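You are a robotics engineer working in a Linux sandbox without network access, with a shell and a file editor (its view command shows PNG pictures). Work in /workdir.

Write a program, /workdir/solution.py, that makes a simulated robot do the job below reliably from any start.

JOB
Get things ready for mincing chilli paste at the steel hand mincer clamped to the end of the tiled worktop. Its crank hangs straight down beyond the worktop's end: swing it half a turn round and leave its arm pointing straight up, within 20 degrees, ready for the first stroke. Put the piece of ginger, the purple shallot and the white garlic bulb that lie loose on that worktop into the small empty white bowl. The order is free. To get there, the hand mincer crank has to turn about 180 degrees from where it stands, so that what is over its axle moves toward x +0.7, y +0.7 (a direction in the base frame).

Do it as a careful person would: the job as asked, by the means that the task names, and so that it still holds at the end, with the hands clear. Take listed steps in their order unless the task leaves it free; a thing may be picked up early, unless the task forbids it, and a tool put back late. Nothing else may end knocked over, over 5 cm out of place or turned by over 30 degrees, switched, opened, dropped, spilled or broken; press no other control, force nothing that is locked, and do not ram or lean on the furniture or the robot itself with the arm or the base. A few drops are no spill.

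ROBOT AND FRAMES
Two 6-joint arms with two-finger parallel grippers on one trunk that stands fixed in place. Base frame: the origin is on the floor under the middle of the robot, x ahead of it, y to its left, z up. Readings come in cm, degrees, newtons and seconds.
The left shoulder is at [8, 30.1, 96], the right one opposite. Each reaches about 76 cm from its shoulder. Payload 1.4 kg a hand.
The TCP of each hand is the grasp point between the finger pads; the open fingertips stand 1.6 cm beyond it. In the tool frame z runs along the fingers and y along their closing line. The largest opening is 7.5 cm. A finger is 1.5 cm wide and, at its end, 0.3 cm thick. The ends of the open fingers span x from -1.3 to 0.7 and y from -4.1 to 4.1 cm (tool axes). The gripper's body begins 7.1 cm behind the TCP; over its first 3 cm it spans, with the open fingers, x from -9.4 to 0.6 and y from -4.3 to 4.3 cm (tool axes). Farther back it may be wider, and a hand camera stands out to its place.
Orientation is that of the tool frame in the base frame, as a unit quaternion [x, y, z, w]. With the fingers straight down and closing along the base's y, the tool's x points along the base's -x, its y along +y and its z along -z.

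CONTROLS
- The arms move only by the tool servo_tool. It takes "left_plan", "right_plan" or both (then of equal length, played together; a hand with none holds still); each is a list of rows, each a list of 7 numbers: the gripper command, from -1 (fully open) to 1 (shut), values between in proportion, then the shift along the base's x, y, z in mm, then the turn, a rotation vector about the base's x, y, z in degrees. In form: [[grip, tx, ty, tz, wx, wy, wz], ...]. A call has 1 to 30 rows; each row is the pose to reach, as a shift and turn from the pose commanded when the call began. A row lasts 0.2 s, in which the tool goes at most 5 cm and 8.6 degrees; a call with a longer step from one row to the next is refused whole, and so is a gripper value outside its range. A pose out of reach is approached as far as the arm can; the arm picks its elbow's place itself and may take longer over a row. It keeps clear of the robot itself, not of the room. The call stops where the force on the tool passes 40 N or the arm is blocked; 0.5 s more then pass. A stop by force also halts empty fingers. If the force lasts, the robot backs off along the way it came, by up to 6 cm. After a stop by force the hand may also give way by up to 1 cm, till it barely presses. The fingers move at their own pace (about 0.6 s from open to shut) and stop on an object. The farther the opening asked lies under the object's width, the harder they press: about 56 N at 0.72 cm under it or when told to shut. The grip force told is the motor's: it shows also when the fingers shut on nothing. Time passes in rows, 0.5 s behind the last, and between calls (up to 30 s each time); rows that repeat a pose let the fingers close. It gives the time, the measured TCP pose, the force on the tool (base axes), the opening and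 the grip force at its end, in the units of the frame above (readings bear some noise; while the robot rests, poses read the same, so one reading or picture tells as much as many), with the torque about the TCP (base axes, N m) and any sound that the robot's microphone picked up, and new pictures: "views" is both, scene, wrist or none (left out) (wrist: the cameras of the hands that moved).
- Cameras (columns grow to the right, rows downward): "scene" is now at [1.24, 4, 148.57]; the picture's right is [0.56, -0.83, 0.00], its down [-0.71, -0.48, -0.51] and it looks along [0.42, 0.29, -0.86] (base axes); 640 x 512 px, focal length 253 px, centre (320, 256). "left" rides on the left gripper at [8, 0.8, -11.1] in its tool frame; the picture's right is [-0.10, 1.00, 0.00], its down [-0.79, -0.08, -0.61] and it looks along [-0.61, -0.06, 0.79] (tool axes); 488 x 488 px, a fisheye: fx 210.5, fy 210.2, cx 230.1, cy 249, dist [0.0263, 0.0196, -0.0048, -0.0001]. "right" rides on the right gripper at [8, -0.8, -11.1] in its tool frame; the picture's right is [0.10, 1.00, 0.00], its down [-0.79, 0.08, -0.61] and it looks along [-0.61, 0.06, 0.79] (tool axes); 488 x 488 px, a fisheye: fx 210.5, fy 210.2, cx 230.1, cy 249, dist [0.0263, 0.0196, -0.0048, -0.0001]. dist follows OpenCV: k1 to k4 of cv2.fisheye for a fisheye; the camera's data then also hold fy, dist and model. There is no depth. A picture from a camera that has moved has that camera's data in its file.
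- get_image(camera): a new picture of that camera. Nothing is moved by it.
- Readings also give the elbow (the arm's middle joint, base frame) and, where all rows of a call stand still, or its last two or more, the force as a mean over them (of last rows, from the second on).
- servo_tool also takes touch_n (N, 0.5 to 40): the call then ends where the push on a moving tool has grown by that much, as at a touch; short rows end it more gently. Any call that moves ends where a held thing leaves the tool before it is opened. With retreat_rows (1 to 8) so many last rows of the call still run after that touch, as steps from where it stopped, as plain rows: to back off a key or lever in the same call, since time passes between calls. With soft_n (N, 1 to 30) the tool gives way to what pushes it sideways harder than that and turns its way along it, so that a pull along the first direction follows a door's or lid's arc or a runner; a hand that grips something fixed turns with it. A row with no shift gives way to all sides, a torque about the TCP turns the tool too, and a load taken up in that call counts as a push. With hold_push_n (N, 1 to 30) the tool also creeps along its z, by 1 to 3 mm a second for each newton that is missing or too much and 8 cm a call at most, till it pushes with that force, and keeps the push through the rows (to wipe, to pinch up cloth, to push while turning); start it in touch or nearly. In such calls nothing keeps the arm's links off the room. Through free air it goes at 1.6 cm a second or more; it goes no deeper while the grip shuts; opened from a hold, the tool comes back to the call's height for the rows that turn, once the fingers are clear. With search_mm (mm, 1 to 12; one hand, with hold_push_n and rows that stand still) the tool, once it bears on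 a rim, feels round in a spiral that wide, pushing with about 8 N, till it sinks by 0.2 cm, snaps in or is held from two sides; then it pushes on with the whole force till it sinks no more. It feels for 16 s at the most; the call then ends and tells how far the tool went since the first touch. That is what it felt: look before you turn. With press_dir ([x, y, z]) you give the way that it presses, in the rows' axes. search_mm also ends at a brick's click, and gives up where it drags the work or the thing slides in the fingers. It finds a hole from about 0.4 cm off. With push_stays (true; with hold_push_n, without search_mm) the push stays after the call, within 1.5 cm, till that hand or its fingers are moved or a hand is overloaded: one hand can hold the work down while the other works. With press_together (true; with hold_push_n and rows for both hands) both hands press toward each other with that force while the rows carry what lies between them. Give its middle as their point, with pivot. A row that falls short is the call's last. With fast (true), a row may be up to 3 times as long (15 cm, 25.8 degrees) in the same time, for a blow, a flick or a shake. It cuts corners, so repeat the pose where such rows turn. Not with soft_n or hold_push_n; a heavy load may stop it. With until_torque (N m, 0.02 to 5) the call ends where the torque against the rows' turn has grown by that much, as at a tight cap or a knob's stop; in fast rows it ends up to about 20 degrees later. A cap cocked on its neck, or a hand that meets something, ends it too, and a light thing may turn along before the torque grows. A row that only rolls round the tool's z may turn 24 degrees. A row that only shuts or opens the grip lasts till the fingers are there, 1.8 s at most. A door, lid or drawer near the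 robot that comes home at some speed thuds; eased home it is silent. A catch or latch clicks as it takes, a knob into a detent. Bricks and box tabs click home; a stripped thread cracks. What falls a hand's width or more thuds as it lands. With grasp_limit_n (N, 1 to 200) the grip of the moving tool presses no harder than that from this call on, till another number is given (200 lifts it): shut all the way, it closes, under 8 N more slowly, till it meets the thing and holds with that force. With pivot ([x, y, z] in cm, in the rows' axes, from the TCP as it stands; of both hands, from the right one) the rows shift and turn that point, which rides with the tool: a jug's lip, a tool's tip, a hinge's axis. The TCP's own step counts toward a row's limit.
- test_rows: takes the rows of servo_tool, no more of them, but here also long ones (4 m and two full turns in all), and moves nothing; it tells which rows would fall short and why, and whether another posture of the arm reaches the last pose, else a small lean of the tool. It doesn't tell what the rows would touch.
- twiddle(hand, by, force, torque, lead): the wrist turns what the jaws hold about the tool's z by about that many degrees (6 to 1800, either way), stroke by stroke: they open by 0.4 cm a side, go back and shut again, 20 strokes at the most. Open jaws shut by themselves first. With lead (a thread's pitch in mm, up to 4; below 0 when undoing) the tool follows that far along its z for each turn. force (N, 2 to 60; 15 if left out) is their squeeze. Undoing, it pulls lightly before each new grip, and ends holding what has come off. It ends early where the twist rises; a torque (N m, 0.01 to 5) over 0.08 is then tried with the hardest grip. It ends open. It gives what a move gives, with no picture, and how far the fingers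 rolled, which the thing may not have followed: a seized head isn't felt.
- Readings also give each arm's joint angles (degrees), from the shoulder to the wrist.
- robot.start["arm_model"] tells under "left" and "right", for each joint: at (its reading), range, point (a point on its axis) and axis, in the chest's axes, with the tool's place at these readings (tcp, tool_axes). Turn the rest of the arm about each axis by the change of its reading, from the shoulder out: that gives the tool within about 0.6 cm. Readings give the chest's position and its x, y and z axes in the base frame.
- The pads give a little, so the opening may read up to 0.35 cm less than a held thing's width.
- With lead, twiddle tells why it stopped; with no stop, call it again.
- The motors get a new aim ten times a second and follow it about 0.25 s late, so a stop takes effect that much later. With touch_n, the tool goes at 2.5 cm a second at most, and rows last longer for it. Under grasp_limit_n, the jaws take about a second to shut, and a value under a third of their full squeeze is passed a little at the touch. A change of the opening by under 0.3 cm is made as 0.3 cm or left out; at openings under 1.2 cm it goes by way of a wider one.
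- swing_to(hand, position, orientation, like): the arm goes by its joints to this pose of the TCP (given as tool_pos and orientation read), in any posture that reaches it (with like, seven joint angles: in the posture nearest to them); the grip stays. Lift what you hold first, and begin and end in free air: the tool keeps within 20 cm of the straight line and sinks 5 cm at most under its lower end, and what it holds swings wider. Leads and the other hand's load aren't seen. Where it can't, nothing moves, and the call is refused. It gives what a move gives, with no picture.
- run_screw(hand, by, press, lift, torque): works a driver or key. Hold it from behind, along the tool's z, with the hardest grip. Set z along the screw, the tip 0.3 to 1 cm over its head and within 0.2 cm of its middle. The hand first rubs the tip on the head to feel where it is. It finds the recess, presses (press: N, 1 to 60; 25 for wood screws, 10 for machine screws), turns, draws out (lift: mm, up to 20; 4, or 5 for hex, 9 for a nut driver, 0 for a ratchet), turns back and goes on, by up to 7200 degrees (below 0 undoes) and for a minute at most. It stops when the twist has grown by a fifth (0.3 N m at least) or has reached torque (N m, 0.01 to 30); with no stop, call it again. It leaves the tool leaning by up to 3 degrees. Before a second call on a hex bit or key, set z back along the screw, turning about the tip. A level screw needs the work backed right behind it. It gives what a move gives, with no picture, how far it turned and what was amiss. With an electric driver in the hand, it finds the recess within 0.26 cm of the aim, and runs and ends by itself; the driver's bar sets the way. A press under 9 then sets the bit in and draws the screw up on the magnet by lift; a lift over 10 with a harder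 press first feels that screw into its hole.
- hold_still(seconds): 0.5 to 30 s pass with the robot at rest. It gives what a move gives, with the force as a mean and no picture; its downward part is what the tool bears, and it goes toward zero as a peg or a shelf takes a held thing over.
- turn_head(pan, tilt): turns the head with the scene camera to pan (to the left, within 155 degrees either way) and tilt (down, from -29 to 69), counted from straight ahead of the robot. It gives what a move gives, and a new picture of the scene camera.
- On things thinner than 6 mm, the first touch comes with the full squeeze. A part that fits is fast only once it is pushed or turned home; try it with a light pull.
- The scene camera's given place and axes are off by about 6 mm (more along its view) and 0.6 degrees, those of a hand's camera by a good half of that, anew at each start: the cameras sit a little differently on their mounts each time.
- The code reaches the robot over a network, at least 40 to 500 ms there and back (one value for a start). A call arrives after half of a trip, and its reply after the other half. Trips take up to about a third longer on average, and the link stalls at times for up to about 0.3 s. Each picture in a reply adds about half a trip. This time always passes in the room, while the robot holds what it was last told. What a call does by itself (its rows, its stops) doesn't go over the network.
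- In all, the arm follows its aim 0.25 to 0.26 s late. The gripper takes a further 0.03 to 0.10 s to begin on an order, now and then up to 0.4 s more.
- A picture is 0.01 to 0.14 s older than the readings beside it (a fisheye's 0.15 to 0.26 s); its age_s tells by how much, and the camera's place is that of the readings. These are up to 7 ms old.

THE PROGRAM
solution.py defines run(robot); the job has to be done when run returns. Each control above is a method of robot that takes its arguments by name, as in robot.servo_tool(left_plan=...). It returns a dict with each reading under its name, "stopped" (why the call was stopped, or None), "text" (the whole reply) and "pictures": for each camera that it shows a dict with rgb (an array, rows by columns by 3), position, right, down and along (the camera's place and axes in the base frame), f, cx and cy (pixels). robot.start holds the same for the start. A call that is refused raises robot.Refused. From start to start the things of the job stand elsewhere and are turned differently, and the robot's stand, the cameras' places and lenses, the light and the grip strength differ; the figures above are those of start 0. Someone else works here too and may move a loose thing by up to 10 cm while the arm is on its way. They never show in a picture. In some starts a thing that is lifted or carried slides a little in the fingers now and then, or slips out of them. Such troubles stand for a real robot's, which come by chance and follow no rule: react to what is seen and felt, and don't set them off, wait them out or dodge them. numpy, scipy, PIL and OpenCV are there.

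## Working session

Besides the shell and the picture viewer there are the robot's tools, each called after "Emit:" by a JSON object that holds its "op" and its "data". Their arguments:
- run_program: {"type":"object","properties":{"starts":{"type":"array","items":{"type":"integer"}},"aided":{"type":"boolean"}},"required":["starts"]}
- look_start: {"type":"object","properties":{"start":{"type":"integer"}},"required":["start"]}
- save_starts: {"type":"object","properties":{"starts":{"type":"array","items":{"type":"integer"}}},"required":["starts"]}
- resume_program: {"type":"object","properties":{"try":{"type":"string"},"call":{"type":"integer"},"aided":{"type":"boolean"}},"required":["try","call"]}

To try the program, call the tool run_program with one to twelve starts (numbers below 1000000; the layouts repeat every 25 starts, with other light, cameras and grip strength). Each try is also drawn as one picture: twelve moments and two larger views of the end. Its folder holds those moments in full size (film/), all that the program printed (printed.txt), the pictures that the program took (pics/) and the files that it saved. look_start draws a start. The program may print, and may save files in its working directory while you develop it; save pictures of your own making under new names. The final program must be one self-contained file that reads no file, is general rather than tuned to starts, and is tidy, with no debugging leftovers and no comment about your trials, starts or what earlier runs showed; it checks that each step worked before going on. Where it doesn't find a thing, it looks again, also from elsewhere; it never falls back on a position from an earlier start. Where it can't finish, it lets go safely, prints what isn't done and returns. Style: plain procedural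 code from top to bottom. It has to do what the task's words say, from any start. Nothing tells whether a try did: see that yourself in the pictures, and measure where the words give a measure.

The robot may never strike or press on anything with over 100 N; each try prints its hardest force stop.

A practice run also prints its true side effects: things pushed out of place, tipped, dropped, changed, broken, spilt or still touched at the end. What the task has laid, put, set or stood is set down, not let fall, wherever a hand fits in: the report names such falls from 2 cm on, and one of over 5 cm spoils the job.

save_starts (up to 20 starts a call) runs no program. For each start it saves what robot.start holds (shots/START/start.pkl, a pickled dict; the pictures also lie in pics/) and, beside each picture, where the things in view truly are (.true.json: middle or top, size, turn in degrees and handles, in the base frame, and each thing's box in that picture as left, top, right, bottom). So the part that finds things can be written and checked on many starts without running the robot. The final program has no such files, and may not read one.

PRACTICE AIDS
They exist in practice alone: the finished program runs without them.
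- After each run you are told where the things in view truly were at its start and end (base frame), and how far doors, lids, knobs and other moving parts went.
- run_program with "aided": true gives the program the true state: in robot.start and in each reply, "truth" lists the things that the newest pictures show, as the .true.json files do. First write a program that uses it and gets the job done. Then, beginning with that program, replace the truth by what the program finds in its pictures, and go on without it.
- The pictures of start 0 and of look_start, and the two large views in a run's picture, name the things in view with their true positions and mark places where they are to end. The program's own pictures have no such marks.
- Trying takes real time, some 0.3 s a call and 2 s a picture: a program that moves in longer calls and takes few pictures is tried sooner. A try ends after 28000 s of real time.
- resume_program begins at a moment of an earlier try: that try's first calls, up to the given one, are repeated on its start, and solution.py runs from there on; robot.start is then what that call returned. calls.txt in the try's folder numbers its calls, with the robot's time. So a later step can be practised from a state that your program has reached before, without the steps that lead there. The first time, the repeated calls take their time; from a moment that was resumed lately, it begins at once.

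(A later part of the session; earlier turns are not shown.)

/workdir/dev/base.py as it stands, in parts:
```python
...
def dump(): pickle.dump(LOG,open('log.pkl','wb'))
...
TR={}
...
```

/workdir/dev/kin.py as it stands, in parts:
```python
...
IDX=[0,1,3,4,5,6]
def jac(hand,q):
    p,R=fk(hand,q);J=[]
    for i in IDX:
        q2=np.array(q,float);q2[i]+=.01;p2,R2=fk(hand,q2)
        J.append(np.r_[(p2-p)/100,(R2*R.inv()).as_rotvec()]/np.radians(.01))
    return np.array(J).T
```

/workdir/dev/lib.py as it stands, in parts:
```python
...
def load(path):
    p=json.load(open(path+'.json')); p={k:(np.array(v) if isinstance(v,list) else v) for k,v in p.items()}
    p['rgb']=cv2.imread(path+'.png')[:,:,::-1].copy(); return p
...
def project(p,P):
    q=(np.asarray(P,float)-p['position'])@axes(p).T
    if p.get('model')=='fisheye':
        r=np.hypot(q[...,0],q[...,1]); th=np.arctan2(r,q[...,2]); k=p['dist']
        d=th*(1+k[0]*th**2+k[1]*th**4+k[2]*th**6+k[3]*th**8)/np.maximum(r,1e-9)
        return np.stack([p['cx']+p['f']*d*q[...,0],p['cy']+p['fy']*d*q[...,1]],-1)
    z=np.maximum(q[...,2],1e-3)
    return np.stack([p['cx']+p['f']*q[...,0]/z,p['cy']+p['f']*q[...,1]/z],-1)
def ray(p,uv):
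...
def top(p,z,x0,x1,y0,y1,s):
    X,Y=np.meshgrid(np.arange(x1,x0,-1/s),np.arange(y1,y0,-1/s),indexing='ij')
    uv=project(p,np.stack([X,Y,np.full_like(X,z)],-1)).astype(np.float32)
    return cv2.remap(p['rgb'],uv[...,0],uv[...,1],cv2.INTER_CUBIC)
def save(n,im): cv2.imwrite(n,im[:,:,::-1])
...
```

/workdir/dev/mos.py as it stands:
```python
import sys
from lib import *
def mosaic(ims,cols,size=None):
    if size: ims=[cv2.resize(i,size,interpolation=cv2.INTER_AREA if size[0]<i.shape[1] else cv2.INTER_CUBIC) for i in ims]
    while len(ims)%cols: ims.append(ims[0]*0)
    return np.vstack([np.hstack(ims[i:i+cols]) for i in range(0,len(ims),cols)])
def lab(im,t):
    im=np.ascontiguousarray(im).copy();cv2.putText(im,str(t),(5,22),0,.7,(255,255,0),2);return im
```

Emit:
{"op": "run_program", "data": {"starts": [0,12,7,19], "aided": true}}

```text
start 0: the program ran to its end; ended at 95 s after 39 calls; force stops 0; side effects: none; picture: runs/010_start0/film.png
truly, at the start (base frame, cm): hand mincer crank middle [58.4, 53.3, 79.6], turned to 0.0 degrees (shut 0.0, open 360.0); ginger middle [40.6, 16.4, 75.2], turned -30.0 degrees; sauce bowl middle [57.4, 4.9, 76.7], turned -162.0 degrees; shallot middle [41.3, 3.8, 75.4], turned 162.0 degrees; garlic middle [46.1, -2.3, 75.8], turned -40.0 degrees; chilli middle [53.2, 28.5, 74.5], turned 165.0 degrees; chilli middle [53.6, 33.8, 74.4], turned 6.0 degrees; chilli middle [58.5, 38.0, 74.5], turned -109.0 degrees
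truly, at the end (base frame, cm): hand mincer crank middle [58.4, 53.3, 79.6], turned to 0.0 degrees (shut 0.0, open 360.0); ginger middle [40.6, 16.4, 75.2], turned -30.0 degrees; sauce bowl middle [57.4, 4.9, 76.7], turned -162.0 degrees; shallot middle [41.3, 3.8, 75.4], turned 162.0 degrees; garlic middle [46.1, -2.3, 75.8], turned -40.0 degrees; chilli middle [53.6, 33.8, 74.4], turned 6.0 degrees; chilli middle [53.2, 28.5, 74.5], turned 165.0 degrees; chilli middle [58.5, 38.0, 74.5], turned -109.0 degrees; chilli middle [63.1, 27.2, 75.2], turned -150.0 degrees
truly, parts that move: hand mincer crank turns from 0 (shut) to 360 (open) degrees: 0 at the start, 0 to 0 on the way, 0 at the end

start 12: the program ran to its end; ended at 100 s after 39 calls; force stops 0; side effects: none; picture: runs/010_start12/film.png
truly, at the start (base frame, cm): hand mincer crank middle [69.0, 49.8, 79.6], turned to 0.0 degrees (shut 0.0, open 360.0); ginger middle [56.3, 13.6, 75.2], turned 91.0 degrees; sauce bowl middle [66.5, 1.1, 76.7], turned -123.0 degrees; shallot middle [47.3, 7.2, 75.4], turned 137.0 degrees; garlic middle [56.9, -6.6, 75.8], turned -155.0 degrees; chilli middle [63.8, 24.9, 74.5], turned 165.0 degrees; chilli middle [64.2, 30.3, 74.4], turned 6.0 degrees
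truly, at the end (base frame, cm): hand mincer crank middle [69.0, 49.8, 79.6], turned to 0.0 degrees (shut 0.0, open 360.0); ginger middle [56.3, 13.6, 75.2], turned 91.0 degrees; sauce bowl middle [65.1, 7.9, 76.7], turned -101.0 degrees; shallot middle [49.2, 8.2, 75.1], turned 125.0 degrees; garlic middle [56.9, -6.6, 75.8], turned -155.0 degrees; chilli middle [64.2, 30.3, 74.4], turned 6.0 degrees; chilli middle [63.8, 24.9, 74.5], turned 165.0 degrees
truly, parts that move: hand mincer crank turns from 0 (shut) to 360 (open) degrees: 0 at the start, 0 to 0 on the way, 0 at the end

start 7: the program ran to its end; ended at 110 s after 39 calls; force stops 0; side effects: none; picture: runs/010_start7/film.png
truly, at the start (base frame, cm): hand mincer crank middle [61.9, 49.8, 79.6], turned to 0.0 degrees (shut 0.0, open 360.0); ginger middle [51.8, 17.5, 75.2], turned 103.0 degrees; sauce bowl middle [57.7, -9.6, 76.7], turned 39.0 degrees; shallot middle [47.2, -2.4, 75.4], turned 54.0 degrees; garlic middle [49.8, 5.7, 75.8], turned 87.0 degrees; chilli middle [56.8, 24.9, 74.5], turned 165.0 degrees; chilli middle [57.1, 30.3, 74.4], turned 6.0 degrees; chilli middle [62.0, 34.5, 74.5], turned -109.0 degrees
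truly, at the end (base frame, cm): hand mincer crank middle [61.9, 49.8, 79.6], turned to 0.0 degrees (shut 0.0, open 360.0); ginger middle [51.8, 17.5, 75.2], turned 103.0 degrees; sauce bowl middle [57.7, -9.6, 76.7], turned 39.0 degrees; shallot middle [47.2, -2.4, 75.4], turned 54.0 degrees; garlic middle [49.8, 5.7, 75.8], turned 87.0 degrees; chilli middle [57.1, 30.3, 74.4], turned 6.0 degrees; chilli middle [56.8, 24.9, 74.5], turned 165.0 degrees; chilli middle [62.0, 34.5, 74.5], turned -109.0 degrees
truly, parts that move: hand mincer crank turns from 0 (shut) to 360 (open) degrees: 0 at the start, 0 to 0 on the way, 0 at the end

start 19: the program ran to its end; ended at 104 s after 39 calls; force stops 1, the hardest at 40 N; side effects: none; picture: runs/010_start19/film.png
truly, at the start (base frame, cm): hand mincer crank middle [61.9, 56.9, 79.6], turned to 0.0 degrees (shut 0.0, open 360.0); ginger middle [52.9, 22.3, 75.2], turned 126.0 degrees; sauce bowl middle [59.6, 5.3, 76.7], turned -135.0 degrees; shallot middle [48.9, 16.8, 75.4], turned 130.0 degrees; garlic middle [42.9, 8.6, 75.8], turned -133.0 degrees; chilli middle [56.8, 32.0, 74.5], turned 165.0 degrees; chilli middle [57.1, 37.3, 74.4], turned 6.0 degrees; chilli middle [62.0, 41.5, 74.5], turned -109.0 degrees; chilli middle [66.7, 30.7, 75.2], turned -150.0 degrees
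truly, at the end (base frame, cm): hand mincer crank middle [61.9, 56.9, 79.6], turned to 0.0 degrees (shut 0.0, open 360.0); ginger middle [52.9, 22.3, 75.2], turned 126.0 degrees; sauce bowl middle [59.6, 5.3, 76.7], turned -135.0 degrees; shallot middle [50.8, 18.5, 75.1], turned 156.0 degrees; garlic middle [42.9, 8.6, 75.8], turned -133.0 degrees; chilli middle [56.8, 32.0, 74.5], turned 165.0 degrees; chilli middle [57.1, 37.3, 74.4], turned 6.0 degrees; chilli middle [62.0, 41.5, 74.5], turned -109.0 degrees
truly, parts that move: hand mincer crank turns from 0 (shut) to 360 (open) degrees: 0 at the start, 0 to 0 on the way, 0 at the end
```

```bash
cd /workdir/dev; python3 -c "
from mos import *
for s in [0,12,7,19]:
  L=pickle.load(open('../runs/010_start%d/log.pkl'%s,'rb'))
  for i,e in enumerate(L):
    if e['stopped']: print(s,i,e['tag'],e['stopped'],np.round(e['left_joint angles']),np.round(e['right_joint angles']))
ims=[]
for s in [0,12,7,19]:
  L=pickle.load(open('../runs/010_start%d/log.pkl'%s,'rb'))
  for e in L[1:]:
    if e['tag']=='scene': ims.append(cv2.resize(top(e['pictures']['scene'],75,20,95,-30,65,5),None,fx=1,fy=1))
    if e['tag']=='sceneL': ims.append(top(e['pictures']['scene'],75,20,95,-20,75,5))
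save('m.png',mosaic([ims[i] for i in [0,1,3,2,5,7]],3))
"
```

```text
19 24 ginger5 stopped in row 4 (right hand): the force on the tool passed its limit at 40 N (the readings are from after the stop); the commanded pose is now the measured one [-17.   1.   0. 101.  77.  90.  -2.] [ 52.  64.   0.  77. -25.  94. -58.]
```

View /workdir/dev/m.png

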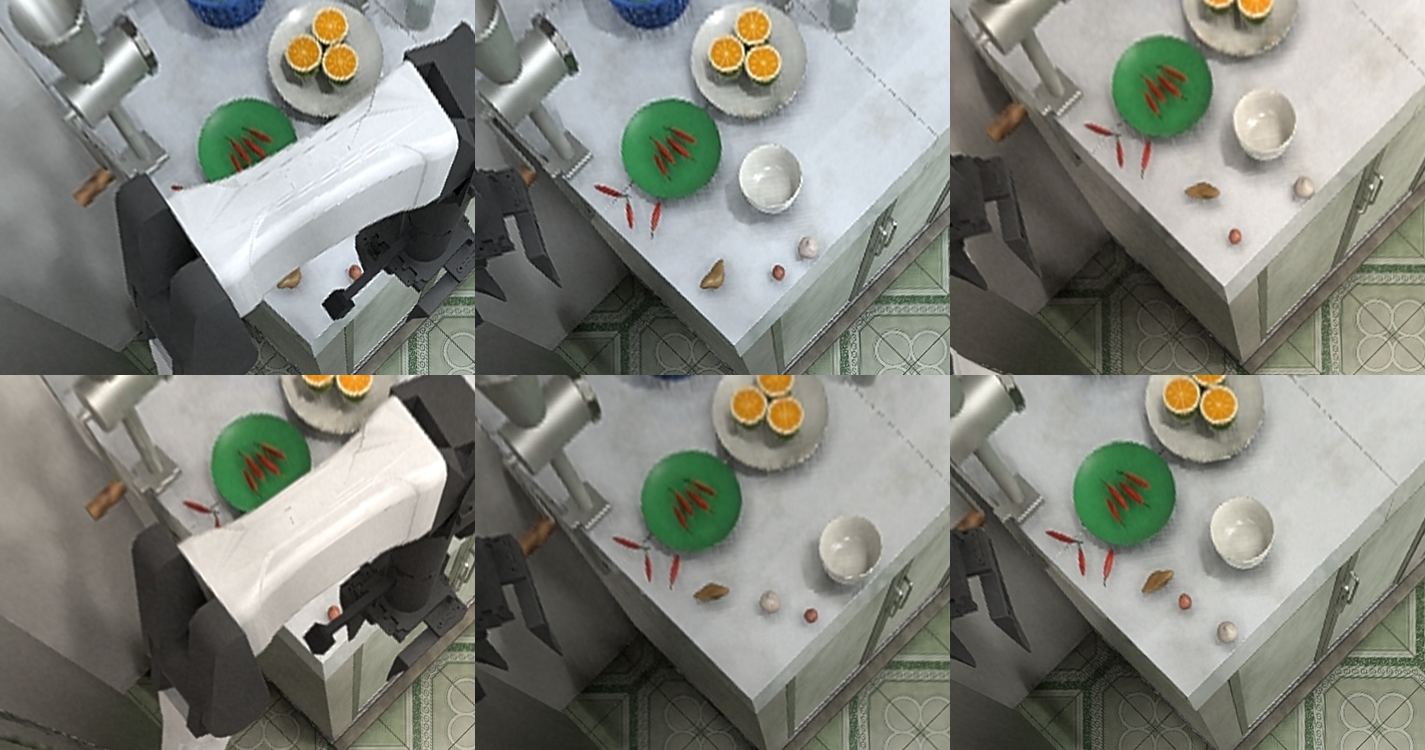

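```bash
cd /workdir/dev; cat > reg.py <<'E'
from mos import *
from kin import *
np.set_printoptions(suppress=True,linewidth=220,precision=2)
def blobs(p):
    im=cv2.GaussianBlur(p['rgb'].astype(np.float32),(0,0),.7)+3
    hsv=cv2.cvtColor(im/258,cv2.COLOR_RGB2HSV);H,S,V=hsv.transpose(2,0,1);H=(H+60)%360-60
    dark=(V<.3)&(S<.3); dark=cv2.morphologyEx(dark.astype(np.uint8),cv2.MORPH_OPEN,np.ones((5,5)))
    near=cv2.dilate(dark,np.ones((5,5)))>0
    out={}
    for n,m in dict(chilli=(S>.5)&(H>-20)&(H<12)&(V>.2),shallot=(S>.3)&(H>-10)&(H<24)&(V>.15),ginger=(S>.33)&(H>24)&(H<48)&(V>.15),orange=(S>.65)&(H>25)&(H<50)&(V>.55),plate=(S>.4)&(H>115)&(H<165)&(V>.15)).items():
        m=cv2.morphologyEx(m.astype(np.uint8),cv2.MORPH_CLOSE,np.ones((3,3)))
        out[n]=[]
        for c in cv2.findContours(m,cv2.RETR_EXTERNAL,cv2.CHAIN_APPROX_NONE)[0]:
            if cv2.contourArea(c)<(25 if n!='plate' else 500): continue
            c=c[:,0];ok=~near[c[:,1],c[:,0]]&(np.hypot(c[:,0]-230,c[:,1]-249)<243)&(c.min(1)>1)&(c.max(1)<486)
            if n=='plate': out[n].append(ray(p,c[ok][::6]));continue
            if not ok.all(): continue
            f=np.zeros_like(m);cv2.fillPoly(f,[c],1);yy,xx=np.nonzero(f)
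            v=ray(p,np.c_[xx,yy]).mean(0);out[n].append((v/np.linalg.norm(v),len(xx)))
    return out
def register(p,tcp,LM,plate):
    B=blobs(p);x=np.zeros(6)
    def cam(x):
        R=Rot.from_rotvec(x[3:],degrees=True);return tcp+x[:3]+R.apply(p['position']-tcp),R
    for gate in [9,6,4,2.5]:
        c,R=cam(x);M=[]
        for n,P,area,w in LM:
            d=np.linalg.norm(P-c);e=(P-c)/d
            cand=[(np.degrees(np.arccos(min(1,R.apply(v)@e))),v) for v,a in B[n] if .3<a/(area*(215/d)**2)<2]
            if cand:
                a,v=min(cand,key=lambda t:t[0])
                if a<gate: M.append((P,v,w,n))
        pl=np.zeros((0,3))
        for V in B['plate']:
            if len(V)<10: continue
            W=R.apply(V);Q=c+W*((plate[2]-c[2])/W[:,2])[:,None]
            if np.median(abs(np.linalg.norm(Q-plate,axis=1)-10))<6 and len(V)>len(pl): pl=V
        def f(x):
            c,R=cam(x);r=[x[:3]/3,x[3:]/8]
            for P,v,w,n in M: r.append(w*np.degrees(np.cross(R.apply(v),(P-c)/np.linalg.norm(P-c)))/.4)
            if len(pl):
                a=np.linspace(0,2*np.pi,721);E=plate+10*np.c_[np.cos(a),np.sin(a),0*a]-c;E/=np.linalg.norm(E,axis=1)[:,None]
                W=R.apply(pl);k=(W@E[:-1].T).argmax(1);nn=np.cross(E[k],E[k+1]);nn/=np.linalg.norm(nn,axis=1)[:,None]
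                r.append(np.degrees((nn*W).sum(1))/.4*np.sqrt(8/len(pl)))
            return np.concatenate(r)
        r=least_squares(f,x,loss='soft_l1');x=r.x
    sd=np.sqrt(np.diag(np.linalg.inv(r.jac.T@r.jac)))
    return x,sd,M,len(pl),r.cost,cam(x)
def landmarks(TR,piv):
    o=np.array(piv)-[61.8,49.9,88.4];LM=[]
    for P,y in [([53.2,28.5,74.5],165),([53.6,33.8,74.4],6),([58.5,38,74.5],-109)]:
        LM.append(('chilli',np.array(P)+o+CH*np.array([np.cos(np.radians(y)),np.sin(np.radians(y)),0]),4.5,1))
    for P in OR: LM.append(('orange',P+o,20,.7))
    LM.append(('shallot',np.array(TR['shallot']['centre'])-[0,0,.15],6.3,1))
    LM.append(('ginger',np.array(TR['ginger']['centre']),16,.5))
    return LM,np.array([65.8,24.7,76.2])+o
CH=-.6;OR=[]
if __name__=='__main__':
  out=[]
  for s in [0,12,7,19]:
    L=pickle.load(open('../runs/010_start%d/log.pkl'%s,'rb'));TR={}
    for e in L:
      for t in e['truth']: TR[t['name']]=t
      for h,p in (e['pictures'] or {}).items():
        if h=='scene' or not e['tag']: continue
        LM,pl=landmarks(TR,TR['hand mincer crank']['pivot'])
        x,sd,M,n,cost,(c,R)=register(p,np.array(e[h+'_tool_pos']),LM,pl)
        if sd[:3].max()<.6:
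          print(s,h[0],e['tag'].ljust(13),x,'sd',sd[:3].max().round(2),len(M),n,round(cost,1),np.round(e[h+'_joint angles'])[IDX].astype(int))
          out.append((s,h,e['tag'],x,sd,e[h+'_joint angles'],cost))
  pickle.dump(out,open('err.pkl','wb'))
E
python3 reg.py
```

```text
0 l shallot11     [ 0.37 -1.26 -2.14  3.25 -5.89  0.47] sd 0.59 2 36 4.3 [37 52 56 71 90  0]
0 l shallot5      [ 0.45 -0.8  -1.42  0.4  -6.12 -0.79] sd 0.56 2 30 4.3 [37 55 62 62 90  0]
0 l bowlnear-100  [ -4.     0.12  -5.62  22.56 -10.14  -7.86] sd 0.48 2 25 30.0 [21 59 52 53 89 95]
0 r bowlnear-100  [-1.21 -1.63 -3.37 -1.03  3.64 -3.17] sd 0.51 2 38 4.2 [ 39  61  54  36  93 -96]
0 r bowl100       [ 0.47 -1.94 -2.18 -1.39  3.68 -1.23] sd 0.44 1 40 1.1 [29 50 62 40 88 95]
12 l ginger5       [-0.67  1.67 -0.34  1.23  4.09 -2.36] sd 0.41 2 26 2.3 [ 22  58  58  52  91 -56]
12 l shallot5      [-0.05  1.39 -0.54  3.52  3.76 -0.86] sd 0.54 3 28 1.3 [29 59 55 62 90  0]
12 l bowl100       [ -4.53  -3.01 -10.09  47.18  -6.64  -1.21] sd 0.5 1 47 45.8 [ 31  50  73  16  93 -96]
7 l ginger11      [-0.96 -1.06 -0.09 -0.11 -5.23  2.77] sd 0.54 2 47 8.2 [ 19  58  46  75  90 -56]
7 l ginger5       [-0.63 -1.47  0.49  0.89 -3.49  4.06] sd 0.54 1 36 4.7 [ 19  60  54  65  90 -56]
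7 l garlic11      [-0.29 -1.53 -0.59 -0.66 -4.07  1.95] sd 0.4 2 39 2.5 [29 53 57 58 90  0]
7 l garlic5       [-0.13 -1.64 -0.69 -0.91 -4.71  2.87] sd 0.37 1 37 1.5 [29 55 61 51 90  0]
7 r garlic11      [ 1.29 -0.1  -2.08  2.96 -2.34  2.51] sd 0.56 1 32 3.9 [39 50 65 40 90  0]
7 r garlic5       [ 1.15 -0.04 -1.37  1.93 -2.38  2.76] sd 0.45 1 32 2.8 [39 54 65 34 90  0]
19 l ginger11      [-0.49 -0.43 -0.45  2.2  -2.77  2.11] sd 0.42 3 62 10.1 [ 14  58  46  75  90 -55]
19 l ginger5       [-0.11 -0.67  0.1   3.01 -0.85  3.46] sd 0.44 1 42 4.8 [ 14  60  53  66  90 -55]
19 l shallot5      [ 1.28 -0.39 -3.5   5.88 -4.23  4.67] sd 0.58 3 31 44.4 [17 58 56 65 90  0]
19 l bowl-100      [ 7.29  1.06 -8.19 20.37 21.14 21.71] sd 0.52 2 29 33.7 [20 52 54 55 88 95]
```

```bash
cd /workdir/dev; cat > man.py <<'E'
from reg import *
LSD=cv2.createLineSegmentDetector()
def segs(p):
    g=cv2.cvtColor(p['rgb'],cv2.COLOR_RGB2GRAY)
    s=LSD.detect(g)[0][:,0].astype(float);a,b=s[:,:2],s[:,2:];m=(a+b)/2
    ok=(np.hypot(m[:,0]-230,m[:,1]-249)<238)&(np.linalg.norm(a-b,axis=1)>10)
    dk=cv2.dilate(cv2.morphologyEx((p['rgb'].max(2)<75).astype(np.uint8),cv2.MORPH_OPEN,np.ones((7,7))),np.ones((9,9)))
    ok&=~((abs(m[:,0]-228)<140)&(m[:,1]>205)&(dk[m[:,1].astype(int).clip(0,487),m[:,0].astype(int).clip(0,487)]>0))
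    a,b=a[ok],b[ok];va,vb=ray(p,a),ray(p,b);n=np.cross(va,vb);l=np.linalg.norm(n,axis=1)
    mid=va+vb;mid/=np.linalg.norm(mid,axis=1)[:,None]
    return n/l[:,None],l*215,mid,a,b
D=np.array([U,A,[0,0,1]])
def manhattan(p):
    n,l,mid,a,b=segs(p);R=Rot.identity()
    for sig in [6,5,4,3,2,1.5,1,.7,.5,.5,.5]:
        N=R.apply(n);M=R.apply(mid);sn=np.sqrt(1-(M@D.T)**2)+1e-3
        e=np.degrees(N@D.T)/sn;k=abs(e).argmin(1);i=np.arange(len(k));r=e[i,k]
        s2=sig**2+(20/l)**2
        w=np.minimum(l,60)/20/s2/(1+r**2/s2)**2*(sn[i,k]>.25)
        J=np.cross(N,D[k])/sn[i,k,None];H=(J*w[:,None]).T@J+np.eye(3)/25
        R=Rot.from_rotvec(-np.linalg.solve(H,(J*w[:,None]).T@r+R.as_rotvec(degrees=True)/25),degrees=True)*R
    return R,np.sqrt(np.diag(np.linalg.inv(H))),(a,b,k,r**2<3*s2)
if __name__=='__main__':
  ims=[];out=[]
  for s in [0,12,7,19]:
    L=pickle.load(open('../runs/010_start%d/log.pkl'%s,'rb'))
    for e in L:
      for h,p in (e['pictures'] or {}).items():
        if h=='scene': continue
        R,sd,(a,b,k,inl)=manhattan(p);q=e[h+'_joint angles']
        Jw=jac(h,q)[3:];x=R.as_rotvec(degrees=True)
        y=np.linalg.solve(Jw[:,[3,4,5]],x)
        if s in(0,12): print(s,h[0],e['tag'].ljust(13),x,'sd',sd.max().round(2),'pitch,yaw,roll',y,np.round(q)[IDX].astype(int))
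        out.append((s,h,e['tag'],x,sd,q))
        if s==12 and len(ims)<8 and e['tag']:
          im=p['rgb'].copy()
          for u,v,kk,i in zip(a,b,k,inl):
            if i: cv2.line(im,tuple(u.astype(int)),tuple(v.astype(int)),[(255,0,0),(0,200,0),(0,0,255)][kk],1)
          ims.append(im)
  pickle.dump(out,open('man.pkl','wb'))
E
python3 man.py
```

```text
0 r               [-4.28  3.48 -0.98] sd 0.16 pitch,yaw,roll [5.5  0.04 0.98] [51 31 63 84 89 51]
0 l               [ 2.61 -2.55 -0.58] sd 0.22 pitch,yaw,roll [-2.67  2.48 -0.56] [ -3 -10 113  78  90  -3]
0 l ginger11      [ 0.33 -3.05 -0.24] sd 0.25 pitch,yaw,roll [-2.58  1.67 -0.24] [ 27  31  94  55  90 -54]
0 l ginger5       [ 0.25 -2.73 -0.11] sd 0.28 pitch,yaw,roll [-2.32  1.46 -0.13] [ 27  36  98  45  90 -54]
0 l shallot11     [ 1.01 -4.17 -0.22] sd 0.21 pitch,yaw,roll [-2.74  3.3  -0.25] [37 52 56 71 90  0]
0 l shallot5      [ 0.95 -4.35 -0.22] sd 0.24 pitch,yaw,roll [-2.92  3.35 -0.27] [37 55 62 62 90  0]
0 l garlic11      [ 1.05 -3.68  0.31] sd 0.2 pitch,yaw,roll [-2.22  3.11 -0.39] [39 54 55 58 90  0]
0 l garlic5       [ 1.08 -4.05  0.41] sd 0.24 pitch,yaw,roll [-2.48  3.37 -0.48] [39 56 60 50 90  0]
0 l bowl100       [ 0.75 -2.99 -0.09] sd 0.22 pitch,yaw,roll [-2.19  2.09 -0.65] [ 31  53  51  61  91 -95]
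0 l bowlnear100   [ 0.73 -2.98  0.25] sd 0.29 pitch,yaw,roll [-2.19  2.14 -0.37] [ 31  59  52  52  91 -95]
0 l bowl0         [ 1.38 -3.4   0.67] sd 0.18 pitch,yaw,roll [-2.45  2.74 -0.64] [26 48 60 45 90  0]
0 l bowl-100      [ 2.34 -2.93 -0.12] sd 0.17 pitch,yaw,roll [-1.87  3.08 -1.  ] [21 53 50 61 89 95]
0 l bowlnear-100  [ 2.   -2.61  0.23] sd 0.2 pitch,yaw,roll [-1.7   2.76 -0.56] [21 59 52 53 89 95]
0 r ginger11      [-5.21  3.51 -0.86] sd 0.18 pitch,yaw,roll [6.31 0.24 0.84] [ 57  51  64  41  92 -56]
0 r ginger5       [-5.22  3.65 -1.01] sd 0.18 pitch,yaw,roll [6.4  0.18 1.03] [ 57  56  64  35  92 -56]
0 r shallot11     [-3.74  4.36 -0.62] sd 0.14 pitch,yaw,roll [ 5.73 -0.24  0.67] [44 55 52 65 90  0]
0 r shallot5      [-3.73  4.47 -0.83] sd 0.15 pitch,yaw,roll [ 5.82 -0.3   0.88] [44 58 57 57 90  0]
0 r garlic11      [-2.59  5.22 -0.7 ] sd 0.12 pitch,yaw,roll [ 5.77 -0.75  0.81] [35 55 51 66 90  0]
0 r garlic5       [-2.76  5.23 -0.66] sd 0.11 pitch,yaw,roll [ 5.87 -0.61  0.76] [35 57 56 58 90  0]
0 r bowl-100      [-3.21  5.19 -0.52] sd 0.19 pitch,yaw,roll [ 6.09 -0.5   0.84] [ 40  50  62  41  93 -95]
0 r bowlnear-100  [-3.09  5.1  -0.74] sd 0.2 pitch,yaw,roll [ 5.96 -0.37  1.04] [ 39  61  54  36  93 -96]
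0 r bowl0         [-2.19  5.2   0.17] sd 0.39 pitch,yaw,roll [ 5.53 -0.99  0.58] [34 46 70 25 90  0]
0 r bowl100       [-2.03  4.42 -0.19] sd 0.26 pitch,yaw,roll [ 4.84 -0.27  0.36] [29 50 62 40 88 95]
0 r bowlnear100   [-2.08  4.51  0.58] sd 0.31 pitch,yaw,roll [ 4.96 -0.64 -0.32] [30 61 54 36 88 96]
12 r               [-0.22  1.79 -2.91] sd 0.17 pitch,yaw,roll [ 1.4  -1.11  2.91] [46 20 79 80 90 46]
12 l               [ 0.55  5.38 -1.82] sd 0.16 pitch,yaw,roll [ 5.42  0.03 -1.82] [  5  -1 104  76  90   5]
12 l ginger11      [ 2.59  5.19 -1.99] sd 0.22 pitch,yaw,roll [ 5.73 -0.02 -2.03] [ 22  54  55  59  91 -56]
12 l ginger5       [ 3.02  4.75 -2.1 ] sd 0.25 pitch,yaw,roll [ 5.49  0.49 -2.26] [ 22  58  58  52  91 -56]
12 l shallot11     [ 2.79  2.37 -2.03] sd 0.36 pitch,yaw,roll [ 3.4   1.18 -2.11] [29 58 48 71 90  0]
12 l shallot5      [ 2.89  4.48 -1.89] sd 0.21 pitch,yaw,roll [ 5.3   0.22 -1.91] [29 59 55 62 90  0]
12 l garlic11      [ 5.3   4.13 -1.48] sd 0.18 pitch,yaw,roll [ 6.42  0.49 -2.37] [36 49 76 14 90  0]
12 l garlic5       [ 5.22  3.79 -1.62] sd 0.17 pitch,yaw,roll [ 6.11  0.43 -2.57] [36 54 74  9 90  0]
12 l bowl100       [ 4.6   4.15 -2.19] sd 0.19 pitch,yaw,roll [ 5.76 -0.06 -2.87] [ 31  50  73  16  93 -96]
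12 l bowlnear100   [ 4.25  3.88 -1.41] sd 0.34 pitch,yaw,roll [ 5.38  0.23 -2.21] [ 30  63  57  16  93 -96]
12 l bowl0         [ 4.85  4.97 -1.92] sd 0.17 pitch,yaw,roll [ 6.6  -0.19 -2.91] [26 48 79  1 90  0]
12 l bowl-100      [ 3.69  5.51 -2.38] sd 0.15 pitch,yaw,roll [ 6.61 -0.54 -2.75] [21 49 72 16 87 96]
12 l bowlnear-100  [ 3.64  5.63 -2.45] sd 0.22 pitch,yaw,roll [ 6.71 -0.74 -2.71] [21 63 57 16 87 97]
12 r ginger11      [ 0.15  2.81 -0.77] sd 0.15 pitch,yaw,roll [ 2.01 -0.83  2.07] [ 45  51  80   1  94 -57]
12 r ginger5       [ 0.16  2.93 -0.96] sd 0.16 pitch,yaw,roll [ 2.1  -0.72  2.28] [ 45  59  74  -2  94 -57]
12 r shallot11     [ 0.2   2.61 -1.73] sd 0.11 pitch,yaw,roll [ 1.81 -1.06  2.34] [42 50 65 41 90  0]
12 r shallot5      [ 0.25  2.65 -1.76] sd 0.11 pitch,yaw,roll [ 1.81 -1.04  2.42] [42 54 66 35 90  0]
12 r garlic11      [ 1.05  2.35 -1.85] sd 0.12 pitch,yaw,roll [ 1.7  -0.97  2.49] [25 50 62 43 90  0]
12 r garlic5       [ 1.22  2.5  -1.66] sd 0.12 pitch,yaw,roll [ 1.76 -1.26  2.41] [25 55 63 37 90  0]
12 r bowl-100      [ 1.05  2.93 -1.  ] sd 0.18 pitch,yaw,roll [ 2.07 -1.02  2.45] [ 32  50  76   8  94 -96]
12 r bowlnear-100  [ 1.1   2.88 -0.9 ] sd 0.2 pitch,yaw,roll [ 2.   -1.03  2.41] [ 32  64  60  10  93 -96]
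12 r bowl0         [1.17 3.04 0.75] sd 0.31 pitch,yaw,roll [ 2.16 -2.02  1.56] [27 49 79 -2 90  0]
12 r bowl100       [ 1.74  2.1  -0.38] sd 0.24 pitch,yaw,roll [ 1.16 -1.38  2.01] [22 49 76  8 87 96]
12 r bowlnear100   [ 1.26  2.96 -1.12] sd 0.29 pitch,yaw,roll [ 2.11 -0.77  2.45] [23 64 59 10 87 96]
```

```bash
cd /workdir/dev; cat > fit.py <<'E'
from man import *
import reg
def rot(p,R):
    p=dict(p)
    for k in['right','down','along']: p[k]=R.apply(p[k])
    return p
DATA={}
for s in [0,12,7,19]:
    L=pickle.load(open('../runs/010_start%d/log.pkl'%s,'rb'));TR={}
    for e in L:
      for t in e['truth']: TR[t['name']]=t
      for h,p in (e['pictures'] or {}).items():
        if h=='scene' or not e['tag']: continue
        R,sd,_=manhattan(p);DATA.setdefault((s,h),[]).append(dict(p=p,R=R,B=blobs(p),q=np.array(e[h+'_joint angles']),TR=dict(TR),tag=e['tag'],tcp=np.array(e[h+'_tool_pos'])))
pickle.dump(DATA,open('data.pkl','wb'))
E
python3 fit.py; cat > fit2.py <<'E'
from man import *
DATA=pickle.load(open('data.pkl','rb'))
def campose(h,d,x):
    q=d['q'].copy();p0,R0=fk(h,q);q[IDX]+=x[:6];p1,R1=fk(h,q)
    dR=R1*R0.inv();c=d['tcp']+p1-p0+dR.apply(d['p']['position']-d['tcp'])+R1.apply(x[9:12])
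    return c,dR*Rot.from_rotvec(R0.apply(x[6:9]),degrees=True),p1-p0
for (s,h),ds in DATA.items():
    x=np.zeros(12);sig=np.r_[1,1,1,3,3,3,.4,.4,.4,.3,.3,.3]
    for gate in [0,6,4,3,2]:
        for d in ds:
            LM,pl=landmarks(d['TR'],d['TR']['hand mincer crank']['pivot']);c,R,_=campose(h,d,x);M=[]
            for n,P,area,w in LM:
                r=np.linalg.norm(P-c);e=(P-c)/r
                cand=[(np.degrees(np.arccos(min(1,R.apply(v)@e))),v) for v,a in d['B'][n] if .3<a/(area*(215/r)**2)<2]
                if cand:
                    a,v=min(cand,key=lambda t:t[0])
                    if a<gate: M.append((P,v,w,n))
            d['M']=M
        def f(x,split=False):
            o=[];b=[]
            for d in ds:
                c,R,_=campose(h,d,x);o.append((R*d['R'].inv()).as_rotvec(degrees=True))
                for P,v,w,n in d['M']: b.append(w*np.degrees(np.cross(R.apply(v),(P-c)/np.linalg.norm(P-c))))
            if split: return np.array(o),np.array(b)
            return np.r_[x/sig,np.ravel(o)/.4,np.ravel(b)/.7]
        x=least_squares(f,x,loss='soft_l1').x
    o,b=f(x,True)
    print(s,h,'off',x[:6],'cam',x[6:],'ori rms',np.sqrt((o**2).mean(0)),'bear',len(b),np.median(np.linalg.norm(b,axis=1)).round(2),'tcp err',np.mean([campose(h,d,x)[2] for d in ds],0))
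E
python3 fit2.py
```

```text
0 left off [ 1.21 -1.14  1.67 -2.36  2.87  0.73] cam [-0.25 -0.58  0.03  0.15 -0.12 -0.09] ori rms [0.43 0.32 0.26] bear 15 0.41 tcp err [ 0.21 -0.41  0.31]
0 right off [-1.42  4.65 -5.69  6.45 -0.57 -0.64] cam [-0.37  0.24  0.04 -0.76 -0.13  0.03] ori rms [0.42 0.32 0.42] bear 12 0.7 tcp err [ 0.06 -1.5  -1.84]
12 left off [-1.31  3.49 -6.03  8.31 -0.58 -3.48] cam [-0.5   0.27  0.03 -0.08  0.02 -0.04] ori rms [0.19 1.   0.38] bear 16 0.64 tcp err [-0.25  1.54 -1.15]
12 right off [-1.75  1.7  -1.69  1.8  -2.08  1.03] cam [-0.06  0.02 -0.02 -0.3   0.12  0.56] ori rms [0.25 0.3  0.46] bear 17 0.57 tcp err [ 0.47 -1.1  -1.07]
7 left off [ 0.91 -2.58  5.58 -6.24  0.76  2.13] cam [ 0.03 -0.19  0.04  0.08 -0.22 -0.16] ori rms [0.35 0.28 0.28] bear 15 0.35 tcp err [-0.21 -0.72  0.09]
7 right off [-0.56  0.28  0.16 -0.67 -0.92 -1.55] cam [ 0.04 -0.01 -0.04 -0.16  0.05 -0.32] ori rms [0.31 0.23 0.11] bear 13 0.45 tcp err [ 0.3  -0.19 -0.26]
19 left off [-0.31  0.22  0.07  0.33  0.05  0.02] cam [-0.11 -0.29 -0.05  0.09  0.14  0.09] ori rms [0.25 0.2  0.3 ] bear 21 0.43 tcp err [-0.09  0.34 -0.23]
19 right off [-0.46  0.65 -0.24  0.03 -0.17 -0.12] cam [-0.67  0.1   0.01  0.35 -0.06 -0.08] ori rms [0.33 0.12 0.21] bear 25 0.47 tcp err [ 0.26 -0.35 -0.51]
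```

```bash
cd /workdir/dev; cat >> fit2.py <<'E'
    for d in ds:
        c,R,_=campose(h,d,x);p=dict(d['p']);p['position']=c
        for k in['right','down','along']: p[k]=d['R'].apply(p[k])
        d['pc']=p
pickle.dump(DATA,open('data2.pkl','wb'))
E
python3 fit2.py >/dev/null; python3 -c "
from mos import *
DATA=pickle.load(open('data2.pkl','rb'))
ims=[]
def view(p,P,half,n=300):
    e=P-p['position'];e/=np.linalg.norm(e);r=np.cross(e,[0,0,1.]);r/=np.linalg.norm(r);d=np.cross(e,r)
    g=np.linspace(-half,half,n);X,Y=np.meshgrid(g,g)
    uv=project(p,P+X[...,None]*r+Y[...,None]*d).astype(np.float32)
    return cv2.remap(p['rgb'],uv[...,0],uv[...,1],cv2.INTER_CUBIC),(lambda Q:((np.c_[(Q-p['position'])@r,(Q-p['position'])@d]/((Q-p['position'])@e)[:,None]*np.linalg.norm(P-p['position'])+half)/2/half*n))
for k,tag in [((19,'left'),'bowl0'),((19,'right'),'bowl0'),((7,'right'),'bowl100'),((0,'left'),'bowl100'),((7,'left'),'bowl-100')]:
    d=[d for d in DATA[k] if d['tag']==tag][0];P=np.array(d['TR']['sauce bowl']['centre'])
    im,f=view(d['pc'],P,9);a=np.linspace(0,6.28,30)
    for r,z in [(5.9,79.5),(2.8,73.9)]:
        for uv in f(np.c_[P[0]+r*np.cos(a),P[1]+r*np.sin(a),a*0+z]): cv2.circle(im,tuple(int(x) for x in uv),1,(255,0,255),-1)
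    ims.append(im)
for n in ['ginger','shallot','garlic']:
  for k in [(0,'left'),(0,'right'),(7,'left'),(7,'right'),(19,'left')]:
    d=[d for d in DATA[k] if d['tag']==n+'11'][0];P=np.array(d['TR'][n]['centre'])
    im,f=view(d['pc'],P,6);cv2.circle(im,(150,150),2,(255,0,255),-1);ims.append(im)
save('m.png',mosaic(ims,5))
"
```

```text
(no output)
```

View /workdir/dev/m.png

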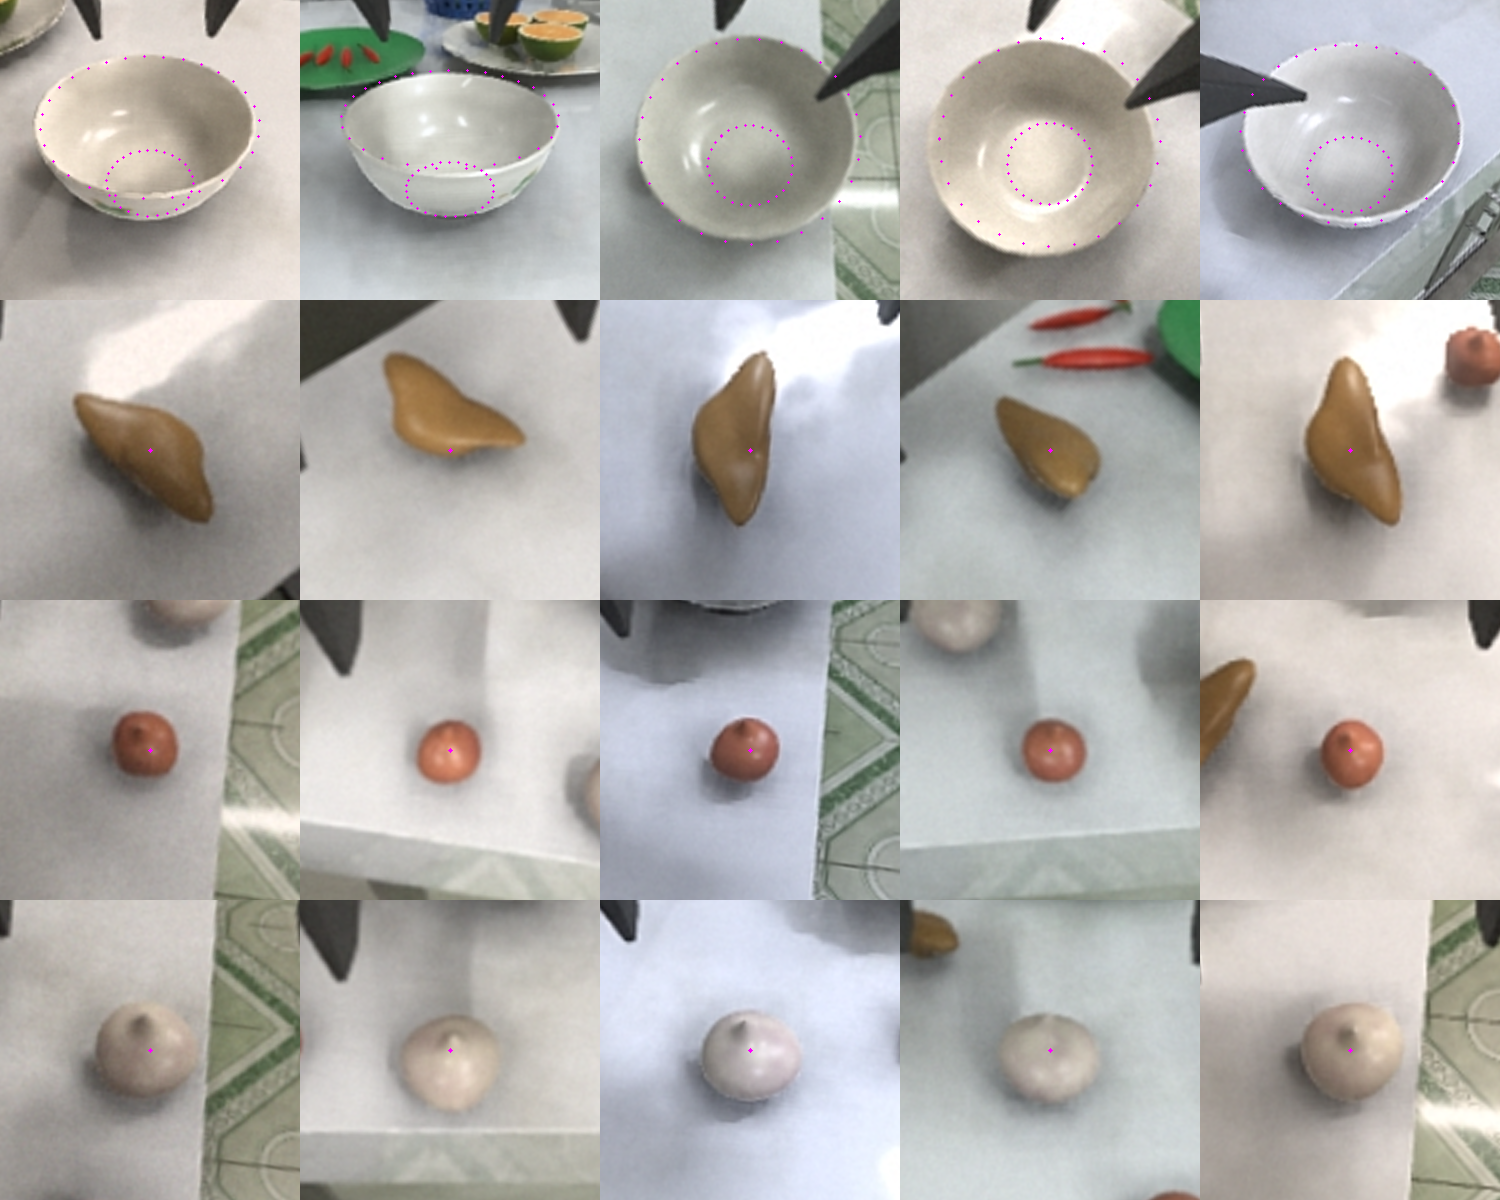

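```bash
cd /workdir/dev; python3 -c "
from mos import *
np.set_printoptions(suppress=True,linewidth=220,precision=3)
DATA=pickle.load(open('data2.pkl','rb'))
def chroma(im):
    l=np.log(im.astype(np.float32)+6);return np.dstack([l[...,0]-l[...,1],l[...,1]-l[...,2],l[...,1]])
ims=[]
views=[]
for s in [0,12,7,19]:
    L=pickle.load(open('../runs/010_start%d/log.pkl'%s,'rb'))
    e=[e for e in L if e['tag']=='scene'][0];views.append((e['pictures']['scene'],{t['name']:t for t in e['truth']}))
for k,tag in [((0,'left'),'bowl100'),((7,'left'),'ginger11'),((19,'right'),'bowl100'),((12,'left'),'bowl100')]:
    d=[d for d in DATA[k] if d['tag']==tag][0];views.append((d['pc'],d['TR']))
for p,TR in views:
    im=top(p,76,25,85,-25,35,6);c=chroma(cv2.GaussianBlur(im.astype(np.float32),(0,0),1.5))
    m=(c[...,2]>np.percentile(c[...,2],60));ref=np.median(c[m],axis=0);c-=ref
    v=np.dstack([128+c[...,0]*900,128+0*c[...,0],128-c[...,1]*900]).clip(0,255).astype(np.uint8)
    ims.append((im,v))
    o=[]
    for n in ['ginger','shallot','garlic','sauce bowl']:
        P=TR[n]['centre'];i,j=int((85-P[0])*6),int((35-P[1])*6);o.append(np.median(c[i-4:i+5,j-4:j+5],axis=(0,1)))
    print(ref,*o)
save('m.png',mosaic([a for a,b in ims[:4]]+[b for a,b in ims[:4]]+[a for a,b in ims[4:]]+[b for a,b in ims[4:]],4,(330,330)))
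"
```

```text
[-0.038 -0.033  5.386] [ 0.246  0.399 -0.746] [ 0.102  0.025 -0.21 ] [ 0.051  0.073 -0.044] [ 0.024  0.059 -0.052]
[0.02  0.028 5.378] [ 0.266  0.441 -0.711] [ 0.327  0.143 -0.415] [ 0.053  0.061 -0.001] [ 0.027  0.056 -0.013]
[-0.006  0.013  5.219] [ 0.247  0.414 -0.777] [ 0.237  0.076 -0.454] [ 0.065  0.055 -0.083] [0.025 0.059 0.014]
[-0.006  0.02   5.333] [ 0.237  0.385 -0.723] [ 0.268  0.104 -0.441] [0.043 0.066 0.003] [ 0.025  0.057 -0.035]
[0.026 0.027 5.383] [ 0.229  0.357 -0.536] [ 0.359  0.156 -0.587] [-0.021  0.063 -1.315] [0.021 0.05  0.072]
[-0.03  -0.058  5.125] [ 0.249  0.388 -0.527] [-0.003  0.006 -1.107] [0.062 0.054 0.046] [ 0.009  0.023 -0.167]
[-0.025  0.001  5.276] [ 0.26   0.437 -0.618] [ 0.424  0.16  -0.606] [ 0.064  0.068 -0.229] [ 0.026  0.049 -0.012]
[-0.025  0.003  5.349] [ 0.248  0.426 -0.81 ] [ 0.4    0.147 -0.78 ] [ 0.073  0.056 -0.216] [0.025 0.052 0.049]
```

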